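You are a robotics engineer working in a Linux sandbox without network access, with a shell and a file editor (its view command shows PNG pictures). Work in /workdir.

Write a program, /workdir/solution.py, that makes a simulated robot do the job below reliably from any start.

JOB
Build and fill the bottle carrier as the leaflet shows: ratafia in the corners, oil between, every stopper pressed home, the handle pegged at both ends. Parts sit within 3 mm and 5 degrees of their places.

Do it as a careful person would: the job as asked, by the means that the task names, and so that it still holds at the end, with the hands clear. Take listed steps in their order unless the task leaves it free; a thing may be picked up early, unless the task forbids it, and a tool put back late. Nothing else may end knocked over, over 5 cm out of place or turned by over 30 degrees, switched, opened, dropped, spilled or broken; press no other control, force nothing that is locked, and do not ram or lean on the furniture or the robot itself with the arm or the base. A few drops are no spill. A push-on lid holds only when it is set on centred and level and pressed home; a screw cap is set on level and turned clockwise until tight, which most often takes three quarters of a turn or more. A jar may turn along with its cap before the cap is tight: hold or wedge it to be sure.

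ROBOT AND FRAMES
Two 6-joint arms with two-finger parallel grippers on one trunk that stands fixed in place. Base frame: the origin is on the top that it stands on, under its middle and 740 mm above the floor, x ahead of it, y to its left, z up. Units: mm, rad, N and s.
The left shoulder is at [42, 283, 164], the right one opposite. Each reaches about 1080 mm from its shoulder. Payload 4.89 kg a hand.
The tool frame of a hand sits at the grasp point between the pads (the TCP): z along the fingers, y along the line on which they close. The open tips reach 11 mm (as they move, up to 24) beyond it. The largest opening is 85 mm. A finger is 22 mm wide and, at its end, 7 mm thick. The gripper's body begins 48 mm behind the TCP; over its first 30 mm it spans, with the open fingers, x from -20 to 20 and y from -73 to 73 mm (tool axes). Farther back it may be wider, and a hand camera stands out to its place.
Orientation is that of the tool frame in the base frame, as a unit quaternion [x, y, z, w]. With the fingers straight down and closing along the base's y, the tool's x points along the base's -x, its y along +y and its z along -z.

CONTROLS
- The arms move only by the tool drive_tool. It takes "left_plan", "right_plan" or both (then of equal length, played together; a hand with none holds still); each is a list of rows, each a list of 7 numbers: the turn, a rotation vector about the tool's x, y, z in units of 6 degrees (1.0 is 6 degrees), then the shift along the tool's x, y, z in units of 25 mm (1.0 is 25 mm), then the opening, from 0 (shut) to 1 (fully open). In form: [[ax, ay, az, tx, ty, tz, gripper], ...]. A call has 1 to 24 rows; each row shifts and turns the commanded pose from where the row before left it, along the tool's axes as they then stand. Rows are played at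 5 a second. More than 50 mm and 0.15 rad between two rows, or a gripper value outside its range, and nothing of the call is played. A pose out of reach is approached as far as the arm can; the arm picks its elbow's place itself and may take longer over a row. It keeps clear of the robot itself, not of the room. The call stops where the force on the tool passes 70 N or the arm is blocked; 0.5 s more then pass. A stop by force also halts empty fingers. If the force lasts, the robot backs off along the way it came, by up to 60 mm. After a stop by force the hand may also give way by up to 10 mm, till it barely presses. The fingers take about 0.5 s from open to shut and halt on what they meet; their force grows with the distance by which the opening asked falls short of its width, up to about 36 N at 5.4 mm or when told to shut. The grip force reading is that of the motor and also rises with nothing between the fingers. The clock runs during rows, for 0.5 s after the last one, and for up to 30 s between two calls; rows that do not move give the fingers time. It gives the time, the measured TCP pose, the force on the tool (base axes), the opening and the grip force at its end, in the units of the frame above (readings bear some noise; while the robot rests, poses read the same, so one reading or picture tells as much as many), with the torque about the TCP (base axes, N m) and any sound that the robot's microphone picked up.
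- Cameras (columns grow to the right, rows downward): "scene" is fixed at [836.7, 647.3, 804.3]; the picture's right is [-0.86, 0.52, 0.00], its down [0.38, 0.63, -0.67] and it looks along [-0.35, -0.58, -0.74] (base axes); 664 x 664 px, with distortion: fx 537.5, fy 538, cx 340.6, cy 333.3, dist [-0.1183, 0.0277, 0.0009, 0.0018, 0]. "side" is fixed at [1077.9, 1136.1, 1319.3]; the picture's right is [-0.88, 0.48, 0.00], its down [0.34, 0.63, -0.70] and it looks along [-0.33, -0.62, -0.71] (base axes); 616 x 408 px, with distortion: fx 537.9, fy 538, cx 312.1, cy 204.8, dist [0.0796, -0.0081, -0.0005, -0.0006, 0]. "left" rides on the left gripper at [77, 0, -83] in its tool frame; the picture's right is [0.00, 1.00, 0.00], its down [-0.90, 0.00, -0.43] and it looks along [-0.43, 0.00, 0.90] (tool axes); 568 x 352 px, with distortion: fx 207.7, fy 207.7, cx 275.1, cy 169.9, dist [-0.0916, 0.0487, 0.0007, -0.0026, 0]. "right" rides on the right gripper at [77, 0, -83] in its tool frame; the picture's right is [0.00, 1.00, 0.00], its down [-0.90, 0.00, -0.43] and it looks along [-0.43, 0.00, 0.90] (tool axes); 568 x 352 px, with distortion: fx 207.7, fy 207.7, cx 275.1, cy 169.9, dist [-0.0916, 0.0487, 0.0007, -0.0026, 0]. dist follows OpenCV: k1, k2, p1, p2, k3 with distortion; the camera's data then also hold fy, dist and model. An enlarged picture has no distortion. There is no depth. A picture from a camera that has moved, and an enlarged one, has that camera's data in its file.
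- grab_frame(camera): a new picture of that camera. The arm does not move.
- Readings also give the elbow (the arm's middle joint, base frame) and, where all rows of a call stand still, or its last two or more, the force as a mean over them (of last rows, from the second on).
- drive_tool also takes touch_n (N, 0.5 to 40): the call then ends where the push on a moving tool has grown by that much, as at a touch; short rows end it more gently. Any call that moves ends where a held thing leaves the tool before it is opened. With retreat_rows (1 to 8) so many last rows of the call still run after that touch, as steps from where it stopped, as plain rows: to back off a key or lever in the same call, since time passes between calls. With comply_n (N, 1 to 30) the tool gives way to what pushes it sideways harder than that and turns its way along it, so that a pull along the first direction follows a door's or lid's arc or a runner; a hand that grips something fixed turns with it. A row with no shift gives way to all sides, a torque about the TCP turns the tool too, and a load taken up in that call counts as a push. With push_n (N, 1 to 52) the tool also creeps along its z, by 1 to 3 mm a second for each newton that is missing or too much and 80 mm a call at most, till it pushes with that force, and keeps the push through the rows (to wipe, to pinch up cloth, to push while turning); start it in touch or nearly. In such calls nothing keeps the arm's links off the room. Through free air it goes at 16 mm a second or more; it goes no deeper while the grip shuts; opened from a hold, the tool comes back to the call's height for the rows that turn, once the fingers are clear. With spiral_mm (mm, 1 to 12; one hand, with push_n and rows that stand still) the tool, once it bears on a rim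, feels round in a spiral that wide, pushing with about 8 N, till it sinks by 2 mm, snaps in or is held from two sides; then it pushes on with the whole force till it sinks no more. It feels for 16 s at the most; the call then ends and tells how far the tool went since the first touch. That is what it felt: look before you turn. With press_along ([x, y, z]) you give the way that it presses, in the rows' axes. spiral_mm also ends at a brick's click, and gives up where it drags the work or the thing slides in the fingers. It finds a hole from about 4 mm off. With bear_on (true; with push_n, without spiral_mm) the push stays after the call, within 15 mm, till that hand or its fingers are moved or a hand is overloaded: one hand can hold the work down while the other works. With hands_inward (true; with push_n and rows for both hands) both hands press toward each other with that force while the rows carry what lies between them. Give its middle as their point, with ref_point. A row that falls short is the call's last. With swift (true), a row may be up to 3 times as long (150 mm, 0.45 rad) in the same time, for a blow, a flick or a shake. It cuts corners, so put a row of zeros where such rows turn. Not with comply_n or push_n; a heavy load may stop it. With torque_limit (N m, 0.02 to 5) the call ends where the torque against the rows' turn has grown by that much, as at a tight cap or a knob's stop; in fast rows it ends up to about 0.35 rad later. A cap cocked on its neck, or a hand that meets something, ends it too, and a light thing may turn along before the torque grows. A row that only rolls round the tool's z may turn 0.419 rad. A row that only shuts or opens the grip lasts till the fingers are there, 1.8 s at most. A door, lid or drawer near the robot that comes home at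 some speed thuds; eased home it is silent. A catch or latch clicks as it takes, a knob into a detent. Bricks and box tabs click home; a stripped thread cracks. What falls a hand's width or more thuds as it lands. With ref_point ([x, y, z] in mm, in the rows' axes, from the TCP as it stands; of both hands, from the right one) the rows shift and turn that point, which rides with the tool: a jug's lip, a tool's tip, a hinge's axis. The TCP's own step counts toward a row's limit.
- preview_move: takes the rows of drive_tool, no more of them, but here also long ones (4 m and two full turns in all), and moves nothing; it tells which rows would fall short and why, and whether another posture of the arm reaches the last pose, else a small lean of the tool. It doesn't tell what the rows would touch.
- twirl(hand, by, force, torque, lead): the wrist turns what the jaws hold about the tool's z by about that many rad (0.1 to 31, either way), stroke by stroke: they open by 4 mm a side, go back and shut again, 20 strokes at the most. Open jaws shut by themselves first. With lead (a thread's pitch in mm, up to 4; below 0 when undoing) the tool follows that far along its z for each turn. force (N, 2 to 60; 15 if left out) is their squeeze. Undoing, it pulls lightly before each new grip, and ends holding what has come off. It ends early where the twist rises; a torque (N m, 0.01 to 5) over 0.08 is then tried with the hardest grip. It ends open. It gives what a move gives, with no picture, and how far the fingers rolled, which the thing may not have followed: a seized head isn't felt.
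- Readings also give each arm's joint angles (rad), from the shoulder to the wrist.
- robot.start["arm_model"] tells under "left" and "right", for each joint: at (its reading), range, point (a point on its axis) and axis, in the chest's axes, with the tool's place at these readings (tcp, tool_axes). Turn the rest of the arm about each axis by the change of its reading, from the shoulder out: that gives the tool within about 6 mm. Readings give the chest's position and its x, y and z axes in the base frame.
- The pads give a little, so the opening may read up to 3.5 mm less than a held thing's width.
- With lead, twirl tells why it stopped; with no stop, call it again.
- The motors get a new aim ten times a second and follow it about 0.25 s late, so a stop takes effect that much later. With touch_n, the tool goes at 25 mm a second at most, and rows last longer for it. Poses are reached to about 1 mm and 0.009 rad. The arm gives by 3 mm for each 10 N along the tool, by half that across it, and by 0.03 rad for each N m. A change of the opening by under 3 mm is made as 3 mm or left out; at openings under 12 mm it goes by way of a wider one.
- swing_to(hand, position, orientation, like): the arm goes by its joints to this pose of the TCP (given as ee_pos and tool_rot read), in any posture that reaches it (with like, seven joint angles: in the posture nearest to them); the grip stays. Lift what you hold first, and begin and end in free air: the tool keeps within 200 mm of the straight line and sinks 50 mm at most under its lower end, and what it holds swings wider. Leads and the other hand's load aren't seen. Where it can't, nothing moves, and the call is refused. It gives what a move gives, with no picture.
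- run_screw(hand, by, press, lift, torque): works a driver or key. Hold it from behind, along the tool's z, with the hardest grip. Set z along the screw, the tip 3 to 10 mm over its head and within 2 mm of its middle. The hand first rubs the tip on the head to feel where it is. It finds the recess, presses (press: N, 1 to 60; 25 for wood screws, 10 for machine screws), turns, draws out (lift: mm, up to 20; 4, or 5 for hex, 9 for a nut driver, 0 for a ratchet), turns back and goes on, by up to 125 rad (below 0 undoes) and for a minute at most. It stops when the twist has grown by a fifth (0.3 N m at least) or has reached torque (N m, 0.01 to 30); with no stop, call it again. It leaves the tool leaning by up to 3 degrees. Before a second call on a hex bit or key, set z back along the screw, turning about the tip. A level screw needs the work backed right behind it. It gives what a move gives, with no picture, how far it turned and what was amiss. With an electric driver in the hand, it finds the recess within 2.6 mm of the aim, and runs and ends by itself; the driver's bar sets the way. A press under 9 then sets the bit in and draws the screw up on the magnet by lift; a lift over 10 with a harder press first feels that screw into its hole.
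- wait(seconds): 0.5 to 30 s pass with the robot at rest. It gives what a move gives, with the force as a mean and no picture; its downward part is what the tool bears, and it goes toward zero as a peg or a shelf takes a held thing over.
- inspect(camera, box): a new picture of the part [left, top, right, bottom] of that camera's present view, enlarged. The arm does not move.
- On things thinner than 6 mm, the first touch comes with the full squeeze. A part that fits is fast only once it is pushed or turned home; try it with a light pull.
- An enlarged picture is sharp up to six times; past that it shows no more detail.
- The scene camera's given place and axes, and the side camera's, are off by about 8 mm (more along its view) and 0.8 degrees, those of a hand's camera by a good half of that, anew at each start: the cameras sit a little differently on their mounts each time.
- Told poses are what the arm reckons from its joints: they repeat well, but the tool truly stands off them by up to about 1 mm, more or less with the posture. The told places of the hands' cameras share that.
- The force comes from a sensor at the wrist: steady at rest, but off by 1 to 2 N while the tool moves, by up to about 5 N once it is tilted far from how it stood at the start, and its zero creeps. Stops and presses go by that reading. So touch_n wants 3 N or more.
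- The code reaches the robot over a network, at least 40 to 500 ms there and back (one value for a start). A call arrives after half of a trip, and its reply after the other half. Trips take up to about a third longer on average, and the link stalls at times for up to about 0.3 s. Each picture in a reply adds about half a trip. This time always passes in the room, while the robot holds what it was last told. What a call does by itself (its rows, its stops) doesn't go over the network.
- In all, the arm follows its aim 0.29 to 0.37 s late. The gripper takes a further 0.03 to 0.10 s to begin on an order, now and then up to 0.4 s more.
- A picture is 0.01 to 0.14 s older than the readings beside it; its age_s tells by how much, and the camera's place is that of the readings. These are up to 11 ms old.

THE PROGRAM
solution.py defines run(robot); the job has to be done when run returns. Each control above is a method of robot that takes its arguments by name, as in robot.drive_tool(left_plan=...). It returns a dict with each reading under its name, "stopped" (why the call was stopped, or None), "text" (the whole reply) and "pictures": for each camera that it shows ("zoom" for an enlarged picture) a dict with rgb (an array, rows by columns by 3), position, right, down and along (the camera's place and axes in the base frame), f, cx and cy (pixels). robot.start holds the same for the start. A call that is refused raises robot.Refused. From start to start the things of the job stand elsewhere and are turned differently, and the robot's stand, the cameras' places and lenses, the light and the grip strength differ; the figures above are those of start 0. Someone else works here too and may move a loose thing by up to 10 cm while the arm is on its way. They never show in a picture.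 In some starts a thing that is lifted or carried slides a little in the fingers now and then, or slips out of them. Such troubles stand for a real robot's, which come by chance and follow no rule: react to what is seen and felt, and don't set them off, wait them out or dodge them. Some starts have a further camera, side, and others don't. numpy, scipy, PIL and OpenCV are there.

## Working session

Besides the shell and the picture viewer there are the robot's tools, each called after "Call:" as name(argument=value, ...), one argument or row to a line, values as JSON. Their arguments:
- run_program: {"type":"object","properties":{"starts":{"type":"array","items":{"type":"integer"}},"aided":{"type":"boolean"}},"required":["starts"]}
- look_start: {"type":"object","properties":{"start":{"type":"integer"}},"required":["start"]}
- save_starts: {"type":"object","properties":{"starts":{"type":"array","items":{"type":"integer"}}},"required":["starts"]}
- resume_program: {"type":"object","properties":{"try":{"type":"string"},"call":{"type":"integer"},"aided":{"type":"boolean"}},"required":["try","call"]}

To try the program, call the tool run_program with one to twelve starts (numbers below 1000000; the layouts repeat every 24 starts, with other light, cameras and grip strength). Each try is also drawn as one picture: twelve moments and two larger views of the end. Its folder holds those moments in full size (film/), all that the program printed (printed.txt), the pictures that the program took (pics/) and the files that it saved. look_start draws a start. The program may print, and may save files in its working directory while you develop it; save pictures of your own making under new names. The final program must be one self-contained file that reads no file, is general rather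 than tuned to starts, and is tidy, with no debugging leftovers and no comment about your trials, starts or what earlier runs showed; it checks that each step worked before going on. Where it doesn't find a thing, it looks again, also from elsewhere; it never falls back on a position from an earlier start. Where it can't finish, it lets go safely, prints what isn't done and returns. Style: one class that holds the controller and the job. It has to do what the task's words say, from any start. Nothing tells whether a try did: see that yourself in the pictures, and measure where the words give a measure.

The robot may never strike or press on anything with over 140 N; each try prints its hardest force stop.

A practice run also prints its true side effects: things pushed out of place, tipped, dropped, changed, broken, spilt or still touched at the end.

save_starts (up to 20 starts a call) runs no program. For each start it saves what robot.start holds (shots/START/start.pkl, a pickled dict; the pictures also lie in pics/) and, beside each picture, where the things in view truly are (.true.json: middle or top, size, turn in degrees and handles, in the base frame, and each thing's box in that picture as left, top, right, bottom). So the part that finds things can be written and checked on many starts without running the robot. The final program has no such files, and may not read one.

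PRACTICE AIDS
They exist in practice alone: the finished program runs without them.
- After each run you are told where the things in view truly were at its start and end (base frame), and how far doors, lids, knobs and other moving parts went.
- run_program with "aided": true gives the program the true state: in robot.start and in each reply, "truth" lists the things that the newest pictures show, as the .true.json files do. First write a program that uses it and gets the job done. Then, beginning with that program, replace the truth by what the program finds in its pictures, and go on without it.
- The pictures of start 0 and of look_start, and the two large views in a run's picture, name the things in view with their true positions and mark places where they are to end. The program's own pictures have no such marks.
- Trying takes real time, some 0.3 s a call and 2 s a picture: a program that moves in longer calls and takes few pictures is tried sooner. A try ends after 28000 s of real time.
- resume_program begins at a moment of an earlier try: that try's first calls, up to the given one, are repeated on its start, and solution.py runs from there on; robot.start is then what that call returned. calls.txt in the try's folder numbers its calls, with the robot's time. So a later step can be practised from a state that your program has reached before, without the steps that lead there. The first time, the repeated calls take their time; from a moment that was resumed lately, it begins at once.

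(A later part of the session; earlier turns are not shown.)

View /tmp/m.png

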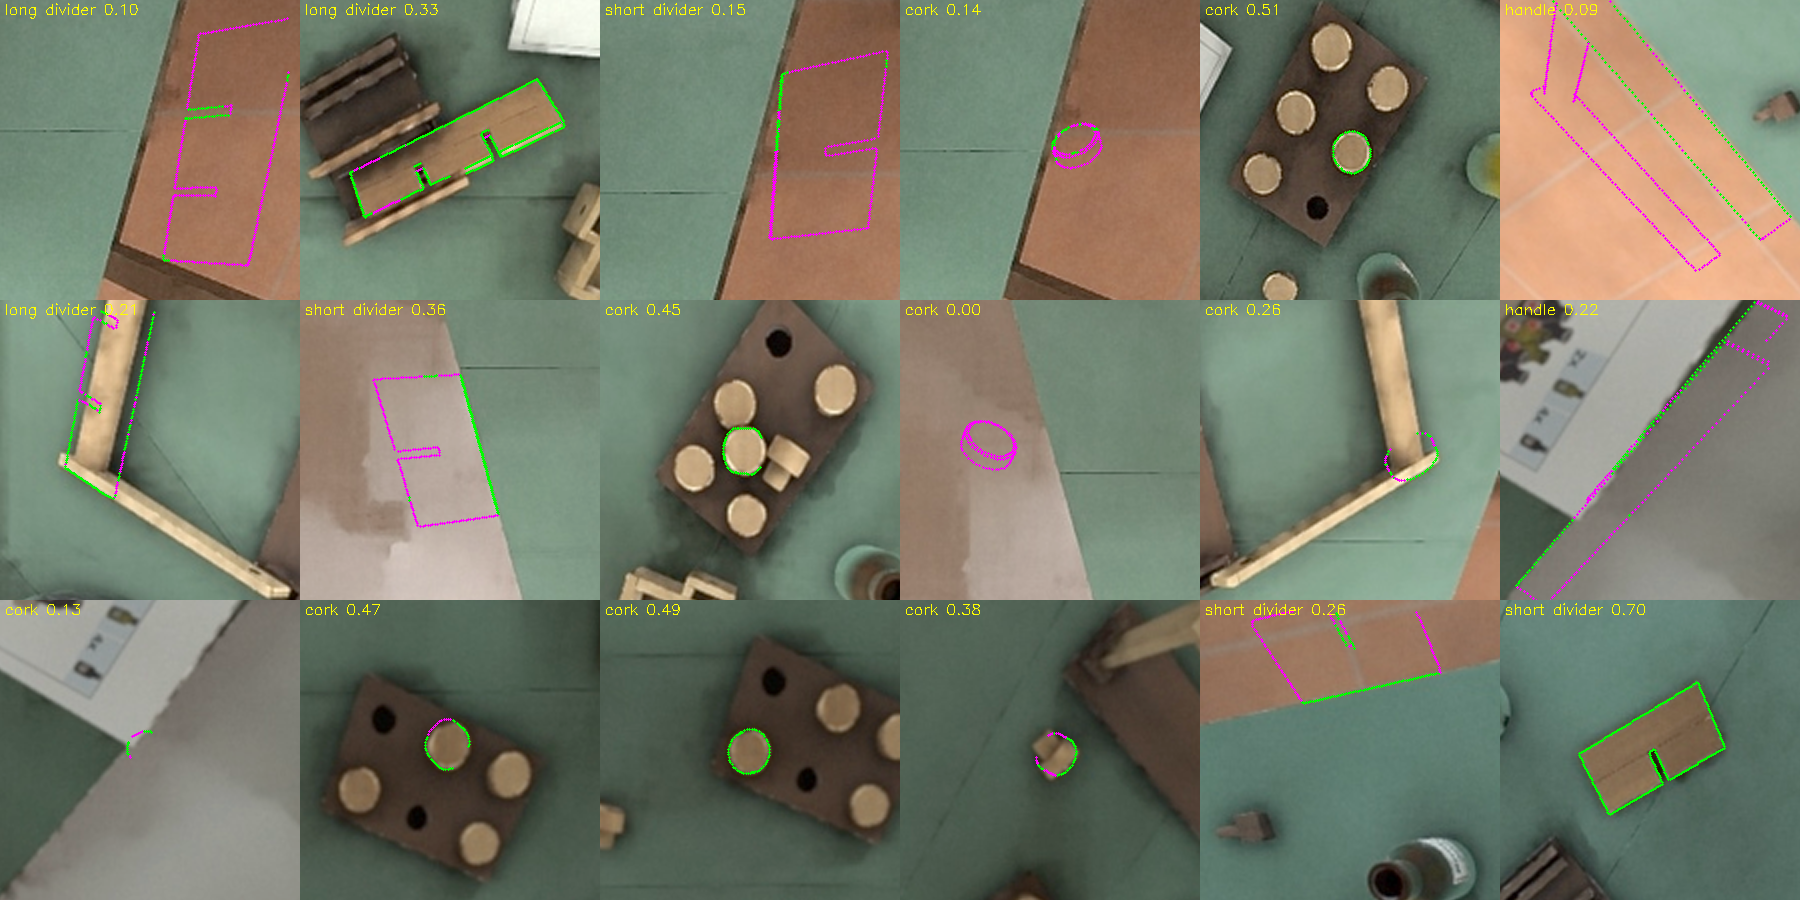

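```bash
cd /workdir && ls dev && wc -l dev/p*.py && cat dev/p1_*.py dev/p2_*.py
```

```text
ed.py
lay.py
lib.py
meas.py
mk.sh
mont.py
p1_geom.py
p2_parts.py
p3_vision.py
p4_search.py
p5_core.py
p6_job.py
probe_lib.py
res.py
shares.py
show.py
sim.py
worlds.pkl
worlds.py
x_collect.py
x_dev.py
x_drop.py
   224 dev/p1_geom.py
   272 dev/p2_parts.py
   160 dev/p3_vision.py
   246 dev/p4_search.py
   385 dev/p5_core.py
   601 dev/p6_job.py
    47 dev/probe_lib.py
  1935 total
"""Builds and fills the bottle carrier: dividers, bottles, stoppers, handle, pegs.

Lengths are in mm, angles in rad, forces in N. A pose is a 4 x 4 matrix.
"""
import heapq
from itertools import islice
from types import SimpleNamespace as Bag

import cv2
import numpy as np
from scipy import ndimage, optimize
from scipy.spatial.transform import Rotation

X, Y, Z = np.eye(3)
DEG = np.pi / 180
HANDS = ("left", "right")


# ---------------------------------------------------------------- poses

def shift(x=0.0, y=0.0, z=0.0):
    pose = np.eye(4)
    pose[:3, 3] = x, y, z
    return pose


def turn(rotvec):
    pose = np.eye(4)
    pose[:3, :3] = cv2.Rodrigues(np.asarray(rotvec, float))[0]
    return pose


def nudge(step):
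    """The pose of a step [shift, rotation vector]."""
    return shift(*step[:3]) @ turn(step[3:])


def step_of(pose):
    return np.r_[pose[:3, 3], Rotation.from_matrix(pose[:3, :3]).as_rotvec()]


def inv(pose):
    back = np.eye(4)
    back[:3, :3] = pose[:3, :3].T
    back[:3, 3] = -pose[:3, :3].T @ pose[:3, 3]
    return back


def apply(pose, points):
    return np.asarray(points, float) @ pose[:3, :3].T + pose[:3, 3]


def flat(x, y, yaw=0.0, z=0.0):
    return shift(x, y, z) @ turn(Z * yaw)


def yaw_of(pose):
    return np.arctan2(pose[1, 0], pose[0, 0])


def tilt_of(pose):
    return np.arccos(np.clip(abs(pose[2, 2]), 0, 1))


def wrap(angle, period=2 * np.pi):
    return (angle + period / 2) % period - period / 2


def unit(v):
    return v / np.maximum(np.linalg.norm(v, axis=-1, keepdims=True), 1e-9)


def apart(a, b):
    """The distance of two poses, seen from above."""
    return np.linalg.norm(a[:2, 3] - b[:2, 3])


def unlike(a, b):
    """How much two poses differ, a turn counting as the way of a point 100 mm out."""
    step = step_of(inv(a) @ b)
    return np.linalg.norm(step[:3]) + 100 * np.linalg.norm(step[3:])


def hand_pose(point, heading=0.0, lean=0.0):
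    """Fingers down at point, the camera facing the heading; lean swings the fingers that way."""
    return flat(point[0], point[1], heading, point[2]) @ turn(Y * (np.pi - lean))


def heading_of(tool):
    return np.arctan2(-tool[0, 1], tool[1, 1])


CAMERA = shift(77, 0, -83) @ turn(Y * -25.5 * DEG) @ turn(Z * np.pi / 2)


def camera_pose(picture):
    axes = np.array([picture[k] for k in ("right", "down", "along")], float).T
    u, _, vt = np.linalg.svd(axes)
    pose = shift(*picture["position"])
    pose[:3, :3] = u @ vt
    return pose


# ---------------------------------------------------------------- solids

def block(x0, x1, y0, y1, z0, z1):
    """A box: the pose of its middle, its half sizes, and that it is not round."""
    lo, hi = np.array([x0, y0, z0], float), np.array([x1, y1, z1], float)
    return shift(*(lo + hi) / 2), abs(hi - lo) / 2, False


def drum(radius, z0, z1):
    return block(-radius, radius, -radius, radius, z0, z1)[:2] + (True,)


def placed(pose, blocks):
    return [(pose @ frame, half, is_round) for frame, half, is_round in blocks]


def pack(blocks):
    """Blocks as arrays of their axes, middles, half sizes and roundness."""
    frames, halves, is_round = (np.array(column) for column in zip(*blocks))
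    return frames[:, :3, :3], frames[:, :3, 3], halves, is_round


def distances(packed, points):
    """The signed distance from each packed block to each point."""
    axes, middles, halves, is_round = packed
    local = abs((points[None] - middles[:, None]) @ axes)
    local[is_round, :, :2] = np.linalg.norm(local[is_round, :, :2], axis=2, keepdims=True) * [1, 0]
    out = local - halves[:, None]
    return np.linalg.norm(np.maximum(out, 0), axis=2) + np.minimum(out.max(axis=2), 0)


def distance_to(blocks, points):
    return distances(pack(blocks), points).min(axis=0)


def gap(some, others):
    """The least distance between two sets of spheres, each given as middles and radii."""
    return (np.linalg.norm(some[0][:, None] - others[0], axis=2) - some[1][:, None] - others[1]).min()


def hidden(eye, points, blocks):
    """Which of the points lie behind a block."""
    if not blocks or not len(points):
        return np.zeros(len(points), bool)
    axes, middles, halves, is_round = pack(blocks)
    origin = (eye - middles)[:, None] @ axes
    way = unit(points - eye)[None] @ axes
    way[abs(way) < 1e-9] = 1e-9
    a, b = (-halves[:, None] - origin) / way, (halves[:, None] - origin) / way
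    enter, leave = np.minimum(a, b), np.maximum(a, b)
    o, w = origin[is_round, :, :2], way[is_round, :, :2]
    nearest = -(o * w).sum(2) / (w * w).sum(2)
    room = halves[is_round, :1] ** 2 - ((o + w * nearest[..., None]) ** 2).sum(2)
    chord = np.sqrt(np.maximum(room, 0) / (w * w).sum(2))
    enter[is_round, :, :2], leave[is_round, :, :2] = (nearest - chord)[..., None], (nearest + chord)[..., None]
    enter, leave = enter.max(axis=2), leave.min(axis=2)
    return ((leave > enter + 0.5) & (leave > 5) & (enter < np.linalg.norm(points - eye, axis=1) - 2)).any(axis=0)


def skin(blocks, pitch):
    """Points all over the blocks' surfaces."""
    points = []
    for frame, half, is_round in blocks:
        ticks = [np.linspace(-1, 1, int(2 * h / pitch) + 2) for h in half]
        grid = np.stack(np.meshgrid(*ticks), -1).reshape(-1, 3)
        grid = grid[abs(grid).max(axis=1) > 0.999]
        if is_round:
            grid[:, :2] = unit(grid[:, :2]) * abs(grid[:, :2]).max(axis=1, keepdims=True)
        points.append(apply(frame, grid * half))
    return np.vstack(points)


# ---------------------------------------------------------------- edges
# An edge sample is a row: point, direction, the normals of its two faces, and
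# whether it shows also where both faces are seen.

def ridge(a, b, normal1, normal2, pitch, sharp=True):
    a, b = np.asarray(a, float), np.asarray(b, float)
    count = max(1, round(np.linalg.norm(b - a) / pitch))
    points = a + (b - a) * ((np.arange(count) + 0.5) / count)[:, None]
    return np.c_[points, np.tile(np.r_[unit(b - a), normal1, normal2, sharp], (count, 1))]


def edges_of(blocks, pitch):
    """The outer edges of blocks that are joined to one body."""
    rows = []
    for frame, half, _ in blocks:
        for along, first, second in ((X, Z, Y), (Y, Z, X), (Z, X, Y)):
            for n1, n2 in ((first * i, second * j) for i in (1, -1) for j in (1, -1)):
                middle = frame[:3, 3] + (n1 + n2) * half
                n1, n2 = (n2, n1) if n1[2] < 0 else (n1, n2)
                rows.append(ridge(middle - along * half, middle + along * half, n1, n2, pitch, n1[2] > 0))
    rows = np.vstack(rows)
    aside = (rows[:, 6:9] - rows[:, 9:12]) * 0.3
    return rows[(distance_to(blocks, rows[:, :3] + aside) > 0) & (distance_to(blocks, rows[:, :3] - aside) > 0)]


def lathe(profile, pitch, sharp=(), facets=48):
    """The edges of a profile [(radius, z), ...], listed from below, that is turned about z."""
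    profile = np.array(profile, float)
    slopes = unit(np.diff(profile, axis=0))
    normals = np.c_[slopes[:, 1], np.zeros(len(slopes)), -slopes[:, 0]]
    points = np.c_[profile[:, 0], np.zeros(len(profile)), profile[:, 1]]
    half = turn(Z * np.pi / facets)[:3, :3]
    rows = [ridge(points[i], points[i + 1], half @ n, half.T @ n, pitch, False)
            for i, n in enumerate(normals) if abs(n[2]) < 0.6]
    rows += [np.r_[points[i], Y, normals[i], normals[i - 1], i in sharp][None] for i in range(1, len(normals))]
    return np.vstack([moved(turn(Z * 2 * np.pi * k / facets), np.vstack(rows)) for k in range(facets)])


def ring(radius, facets=48):
    """The edge of a hole in a face that looks along z."""
    row = np.r_[X * radius, Y, Z, -X, True][None]
    return np.vstack([moved(turn(Z * 2 * np.pi * k / facets), row) for k in range(facets)])


def moved(pose, edges):
    turned = (edges[:, :12].reshape(-1, 4, 3) @ pose[:3, :3].T).reshape(-1, 12)
    return np.c_[turned[:, :3] + pose[:3, 3], turned[:, 3:], edges[:, 12]]


# ---------------------------------------------------------------- the parts
# Each part's origin is under its middle; a peg's is in the middle of its head.

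SIDES = (1, -1)
RIM, FLOOR, CELL = 58.0, 6.0, 53.0
SOCKET_FACE, SOCKET_FLOOR, HOLE_HEIGHT = 99.7, 12.0, 36.0
BOTTLE_HEIGHT, CORK_HEIGHT, SHANK = 125.0, 29.0, 14.0
HANDLE_HEIGHT, BAR_HEIGHT, BAR_RADIUS = 175.0, 163.0, 9.0
PIN_TIP = 30.0
ALONG_X = turn(Y * np.pi / 2)

BRIGHT = (1.0, 0.0, 0.0)
REDDER = (0.7, -1.0, 0.0)


def shape(blocks, edges, tone=None):
    """Tone is the mix of red, green and blue in which the part stands out from what is behind it."""
    return Bag(blocks=blocks, edges=edges, tone=tone, skin=skin(blocks, 12))


def boxy(blocks, pitch, tone=None):
    return shape(blocks, edges_of(blocks, pitch), tone)


def carrier_shape():
    blocks = [block(-85, 85, -58.5, 58.5, 0, FLOOR)]
    for s in SIDES:
        blocks += [block(-85, 85, s * 50.5, s * 58.5, 0, RIM), block(s * 77, s * 85, -50.5, 50.5, 0, RIM),
                   block(s * 93.6, s * SOCKET_FACE, -18.4, 18.4, 0, RIM)]
        blocks += [block(s * 85, s * 93.6, t * 11.4, t * 18.4, 0, RIM) for t in SIDES]
    edges = edges_of(blocks, 2.5)
    return shape(blocks, edges[edges[:, 2] > 10], BRIGHT)


def divider_shape(half_length, slots, slots_up):
    cuts = [-half_length] + [x + s * 2.9 for x in slots for s in (-1, 1)] + [half_length]
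    whole, cut = ((0, 25), (25, 50)) if slots_up else ((25, 50), (0, 25))
    blocks = [block(-half_length, half_length, -2.5, 2.5, *whole)]
    return boxy(blocks + [block(a, b, -2.5, 2.5, *cut) for a, b in zip(cuts[::2], cuts[1::2])], 1.5)


def bottle_shape():
    profile = [(0, 0), (20, 0), (22.1, 2.5), (21.9, 70), (20.6, 78), (16.5, 87), (12.2, 94), (11, 99),
               (11, 117), (12.5, 118.5), (12.5, 124.3), (11.8, 125), (0, 125)]
    edges = np.vstack([lathe(profile, 3), moved(shift(z=123.9), ring(8.35))])
    return shape([drum(22, 0, 74), drum(18, 74, 90), drum(12.5, 90, BOTTLE_HEIGHT)], edges)


def cork_shape():
    head = [(0, SHANK), (13.5, SHANK), (13.5, 27.5), (12.05, CORK_HEIGHT), (0, CORK_HEIGHT)]
    return shape([drum(8.3, 0, SHANK), drum(13.5, SHANK, 27.5)], lathe(head, 2, sharp=(2, 3)))


def handle_shape():
    legs = [block(s * 85.3, s * 93.3, -11, 11, 0, HANDLE_HEIGHT) for s in SIDES]
    bar = shift(z=BAR_HEIGHT) @ ALONG_X
    edges = np.vstack([edges_of(legs, 2.5), moved(bar, lathe([(BAR_RADIUS, -83), (BAR_RADIUS, 83)], 4))])
    return shape(legs + placed(bar, [drum(BAR_RADIUS, -85.3, 85.3)]), edges)


def peg_shape():
    """The head is a cube with bevelled edges; the pin points along x."""
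    rows = [moved(ALONG_X, lathe([(3.5, 9.5), (3.5, PIN_TIP - 3), (2, PIN_TIP), (0, PIN_TIP)], 1, facets=32))]
    faces = [s * axis for axis in (X, Y, Z) for s in SIDES]
    for face, next_face in ((a, b) for a in faces for b in faces if a @ b == 0):
        middle, along = face * 9 + next_face * 7.5, np.cross(face, next_face) * 7.5
        rows.append(ridge(middle - along, middle + along, face, unit(face + next_face), 1, False))
    return shape([block(-9, 9, -9, 9, -9, 9)] + placed(ALONG_X, [drum(3.5, 9, PIN_TIP)]), np.vstack(rows))


def leaflet_shape():
    """The origin is in the middle of the sheet's foot; it faces along x."""
    slope, sheet = turn(Y * -30 * DEG), [block(-6, 0, -210, 210, 0, 302)]
    stand = [block(-215, -5, -210, 210, 0, 8), block(-150, -80, -170, 170, 0, 130)]
    return shape(placed(slope, sheet) + stand, moved(slope, edges_of(sheet, 5)), BRIGHT)


SHAPES = {
    "carrier": carrier_shape(),
    "long divider": divider_shape(76.6, (-CELL / 2, CELL / 2), True),
    "short divider": divider_shape(50.1, (0,), False),
    "bottle": bottle_shape(),
    "cork": cork_shape(),
    "handle": handle_shape(),
    "peg": peg_shape(),
    "leaflet": leaflet_shape(),
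    "rack": boxy([block(-46, 46, -23, 23, 0, 12), block(-41, 41, -10, 10, 12, 24)], 3),
    "tray": boxy([block(-24, 24, -24, 24, 0, 18)], 3),
    "stand": boxy([block(-105, 105, -32, 32, 0, 12)] + [block(s * 79, s * 100, -17, 17, 12, 30) for s in SIDES], 3),
}


MOUTH = Bag(blocks=[], tone=None, edges=np.vstack([moved(shift(z=BOTTLE_HEIGHT - 0.9), ring(8.4)),
                                                   moved(shift(z=BOTTLE_HEIGHT), ring(12.1))]))

# A peg's hole, about the place of the peg.
HOLE = Bag(blocks=[], tone=None, edges=moved(shift(x=9) @ inv(ALONG_X), ring(3.85)))


def seats():
    """The places in the carrier, in the leaflet's order."""
    cells = [(x, y) for x in (0, CELL, -CELL) for y in (CELL / 2, -CELL / 2)]
    places = [("long divider", flat(0, 0, 0, FLOOR))]
    places += [("short divider", flat(s * CELL / 2, 0, np.pi / 2, FLOOR)) for s in SIDES]
    places += [("bottle", flat(x, y, 0, FLOOR)) for x, y in cells]
    places += [("cork", flat(x, y, 0, FLOOR + BOTTLE_HEIGHT - SHANK)) for x, y in cells]
    places += [("handle", flat(0, 0, 0, SOCKET_FLOOR))]
    places += [("peg", flat(s * (SOCKET_FACE + 9), 0, np.pi * (s > 0), HOLE_HEIGHT)) for s in SIDES]
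    return [Bag(kind=kind, pose=pose, oil=kind == "bottle" and pose[0, 3] == 0, part=None, pressed=False)
            for kind, pose in places]


def handling(grasps, hover, lookout, entry, turns, loose, held):
    """How a part is taken and put.

    hover: the height of the last look before it is taken; lookout and entry: where it is held, off its
    place, for a look at the carrier and before it goes in; turns: in how many turns about z it fits
    there; loose and held: how far (mm, degrees) it may be from where it is expected, on the table and
    in the fingers.
    """
    scale = np.array([1, 1, 1, DEG, DEG, DEG])
    return Bag(grasps=grasps, hover=hover, lookout=lookout, entry=entry, loose=loose * scale, held=held * scale,
               turns=[turn(Z * 2 * np.pi * k / turns) for k in range(turns)])


def pinches(points, headings, thick, opening, leans=(0,), rolls=(0,), depth=0.0, floor=-np.inf, flaw=0.0):
    """Grasps that put the tips of the shut fingers that deep beyond one of the points; angles in degrees.

    Leaning fingers are raised until their lower corners are above the floor. The flaw counts against a grasp.
    """
    return [Bag(pose=hand_pose((x, y, max(z, floor + 11 * abs(np.sin(lean * DEG)))), heading * DEG)
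                @ turn(X * roll * DEG) @ turn(Y * -lean * DEG) @ shift(z=depth - tip_reach(thick)),
                thick=thick, opening=opening, flaw=flaw)
            for x, y, z in points for roll in rolls for lean in leans for heading in headings]


# ---------------------------------------------------------------- the robot

POST = [drum(54, 0, 50), drum(32, 50, 100), block(-115, 64, -30, 30, 82, 118)] + placed(
    shift(z=110) @ turn(Y * -15 * DEG), [block(-20, 20, -20, 20, 0, 700)])


def walls(table_front, window_behind):
    """The window wall with its sill and the side wall. The robot has the window in its back, or across the table."""
    blocks = [block(-500, -218, -900, 900, 0, 1200), block(-300, -117, -900, 900, 0, 300),
              block(-300, -107, -900, 900, 245, 305), block(-400, 900, -1100, -860, 0, 1200)]
    return placed(shift(np.clip(table_front - 703, -48, 0)) if window_behind else flat(618, 0, np.pi), blocks)


def tip_reach(width):
    """How far the fingertips stand beyond the TCP."""
    return 24.3 - 57.15 + np.sqrt(57.15 ** 2 - (width / 2 - 6.5) ** 2)


def hand_blocks(width):
    h, t = width / 2, tip_reach(width)
    blocks = [block(-20, 20, -min(78, 63 + width / 5), min(78, 63 + width / 5), -97, min(-48, t - 72)),
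              drum(38, -142, -97), block(-57, -30, -25, 25, -126, -80)]
    for s in SIDES:
        blocks += [block(-11, 11, s * h, s * (h + 7), t - 38, t),
                   block(-12.5, 12.5, s * (h + 7), s * (h + 12.5), t - 40, t - 7),
                   block(-15, 15, s * h, s * (h + 34), t - 56, t - 39),
                   block(-19.5, 19.5, s * h * 0.6, s * min(78, h + 44), t - 72, t - 56)]
    return blocks


CAMERA_BODY = [block(38, 98, -19, 19, -126, -81)]


def pad_shape():
    """The edges of the open pads, as their hand's camera sees them."""
    rows = []
    for s in SIDES:
        inner, outer = s * 42.75, s * 49.45
        rows += [ridge((x, y, -22), (x, y, 6), n1, n2, 0.8)
                 for x, y, n1, n2 in ((-11, inner, -s * Y, -X), (11, inner, -s * Y, X), (11, outer, X, s * Y))]
        rows += [ridge((11, s * 43.8, z), (11, s * 47.6, z), X, Z * np.sign(z), 0.25) for z in (7.95, -26.4)]
        rows.append(ridge((-7, inner, 11.1), (7, inner, 11.1), -s * Y, Z, 0.4))
    return Bag(blocks=[], edges=np.vstack(rows), tone=None)


PADS = pad_shape()


def arm_spheres(model):
    """Spheres round an arm's links at the model's joint readings: link, middle and radius."""
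    p, axis = np.array(model["point"], float), np.array(model["axis"], float)
    aside, tool_z = unit(p[1] - p[0]), np.array(model["tool_axes"][2], float)
    elbow, wrist = p[3] + aside * 131, p[6] - tool_z * 100
    links = [(0, p[0] - Z * 120, p[0] + Z * 20, 66), (0, p[0], p[1] + aside * 20, 62), (1, p[1], elbow, 53),
             (3, elbow + aside * 10, p[3], 58), (3, p[3], p[4], 65), (4, p[4] - aside * 20, p[5], 48),
             (4, p[5] - unit(wrist - p[5]) * 20, wrist, 48), (5, wrist - tool_z * 20, p[6], 44)]
    rows = [np.r_[link, a + (b - a) * t, radius] for link, a, b, radius in links
            for t in np.linspace(0, 1, int(np.linalg.norm(b - a) / 30) + 2)]
    return np.array(rows)


HAND_SPHERES = np.array([[0, 0, -110, 48], [70, 0, -100, 36], [0, 45, -65, 38], [0, -45, -65, 38],
                         [0, 30, -10, 32], [0, -30, -10, 32]], float)


def link_poses(arm, angles):
    """How each link has moved from where the model has it."""
    poses, pose = [], np.eye(4)
    for point, axis, angle in zip(arm.points, arm.axes, angles - arm.at):
        joint = turn(axis * angle)
        joint[:3, 3] = point - joint[:3, :3] @ point
        pose = pose @ joint
        poses.append(pose)
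    return np.array(poses)


def follow(arm, angles, goal, unwind=False):
    """The joint angles near the given ones that put the tool at the goal, or None."""
    for _ in range(30 if unwind else 8):
        poses = link_poses(arm, angles)
        tool = poses[-1] @ arm.tool
        error = np.r_[goal[:3, 3] - tool[:3, 3], 200 * cv2.Rodrigues(goal[:3, :3] @ tool[:3, :3].T)[0].ravel()]
        if np.linalg.norm(error) < 1.0:
            angles = np.r_[angles[:-1], wrap(angles[-1])] if unwind else angles
            inside = (angles >= arm.range[:, 0] + 0.05) & (angles <= arm.range[:, 1] - 0.05)
            return angles if np.all(inside | ~arm.axes.any(axis=1)) else None
        axes = (poses[:, :3, :3] @ arm.axes[..., None])[..., 0]
        points = (poses[:, :3, :3] @ arm.points[..., None])[..., 0] + poses[:, :3, 3]
        slope = np.c_[np.cross(axes, tool[:3, 3] - points), 200 * axes].T
        step = slope.T @ np.linalg.solve(slope @ slope.T + 25 * np.eye(6), error)
        angles = angles + step / max(1.0, abs(step[:-1]).max() / 0.4)
    return None


def line(start, goal, pace=45.0, swing=0.13, laps=0, ease=False):
    """Poses on the straight way to the goal, one for each row; laps picks the way round."""
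    spin = wrap(heading_of(goal) - heading_of(start)) + 2 * np.pi * laps
    rest = step_of(inv(start) @ turn(Z * -spin) @ goal)[3:]
    way = goal[:3, 3] - start[:3, 3]
    count = max(1, int(np.ceil(max(np.linalg.norm(way) / pace, (abs(spin) + np.linalg.norm(rest)) / swing))))
    speeds = np.r_[0.25, 0.6, np.ones(count - 1), 0.5, 0.15] if ease else np.ones(count)
    poses = []
    for t in np.cumsum(speeds) / speeds.sum():
        pose = turn(Z * spin * t) @ start @ turn(rest * t)
        pose[:3, 3] = start[:3, 3] + way * t
        poses.append(pose)
    return poses


def board_pinches(places, flaw=0.0):
    return (pinches([(x, 0, 27) for x in places], BOTH_WAYS, 5, 22, flaw=flaw)
            + pinches([(x, 0, 33) for x in places], BOTH_WAYS, 5, 22, (15, -15, 28, -28, 40, -40), flaw=flaw))


BOTH_WAYS = (0, 180)
HANDLING = {
    "carrier": handling(pinches([(0, s * 54.5, 36) for s in SIDES], BOTH_WAYS, 8, 26), 150, None, None, 1,
                        (8, 8, 0, 0, 0, 4), (6, 2, 6, 3, 3, 2)),
    "long divider": handling(board_pinches([0]) + board_pinches((49, -49), 25), 90, Z * 74, Z * 74, 2,
                             (8, 8, 0, 2, 0, 5), (9, 0.7, 9, 0, 8, 0.7)),
    "short divider": handling(board_pinches((24, -24)), 70, Z * 74, Z * 74, 2,
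                              (8, 8, 0, 2, 0, 5), (9, 0.7, 9, 0, 8, 0.7)),
    "bottle": handling(pinches([(0, 0, 121)], range(0, 360, 30), 25, 42, (0, 22, -25, -45), depth=21), 70, Z * 143, Z * 143, 12,
                       (8, 8, 0, 0, 0, 0), (6, 0.7, 8, 1, 6, 0)),
    "cork": handling(pinches([(0, 0, 16.5)], range(0, 360, 20), 27, 38, (0, 22, -22, -40), floor=14), 70, Z * 50, Z * 50, 12,
                     (8, 8, 0, 0, 0, 0), (5, 0.7, 4, 0, 6, 0)),
    "handle": handling(pinches([(0, 0, BAR_HEIGHT)], BOTH_WAYS, 18, 50, (0, 18, -18, 33, -33), (0, 22, -22, 42, -42), 15), 90,
                       Z * 150, Z * 68, 2, (12, 12, 0, 7, 0, 5), (9, 0.7, 6, 6, 5, 1)),
    "peg": handling(pinches([(-4, 0, -3)], [0], 18, 32, [24]), 60, X * -50 + Z * 130, X * -36, 1,
                    (8, 8, 0, 0, 0, 25), (0, 0.7, 5, 0, 10, 2)),
}
# Grasps that serve to move a peg, though not to put it in: across its head, or end to end.
PEG_PINCHES = (pinches([(0, 0, -3)], BOTH_WAYS, 18, 32, (0, 20, -20, 35, -35, -50), floor=-7.5)
               + pinches([(10.5, 0, -4)], (90, 270), 39, 51, (0, 20, -20, 33, -33, -45), floor=-7.5))
```

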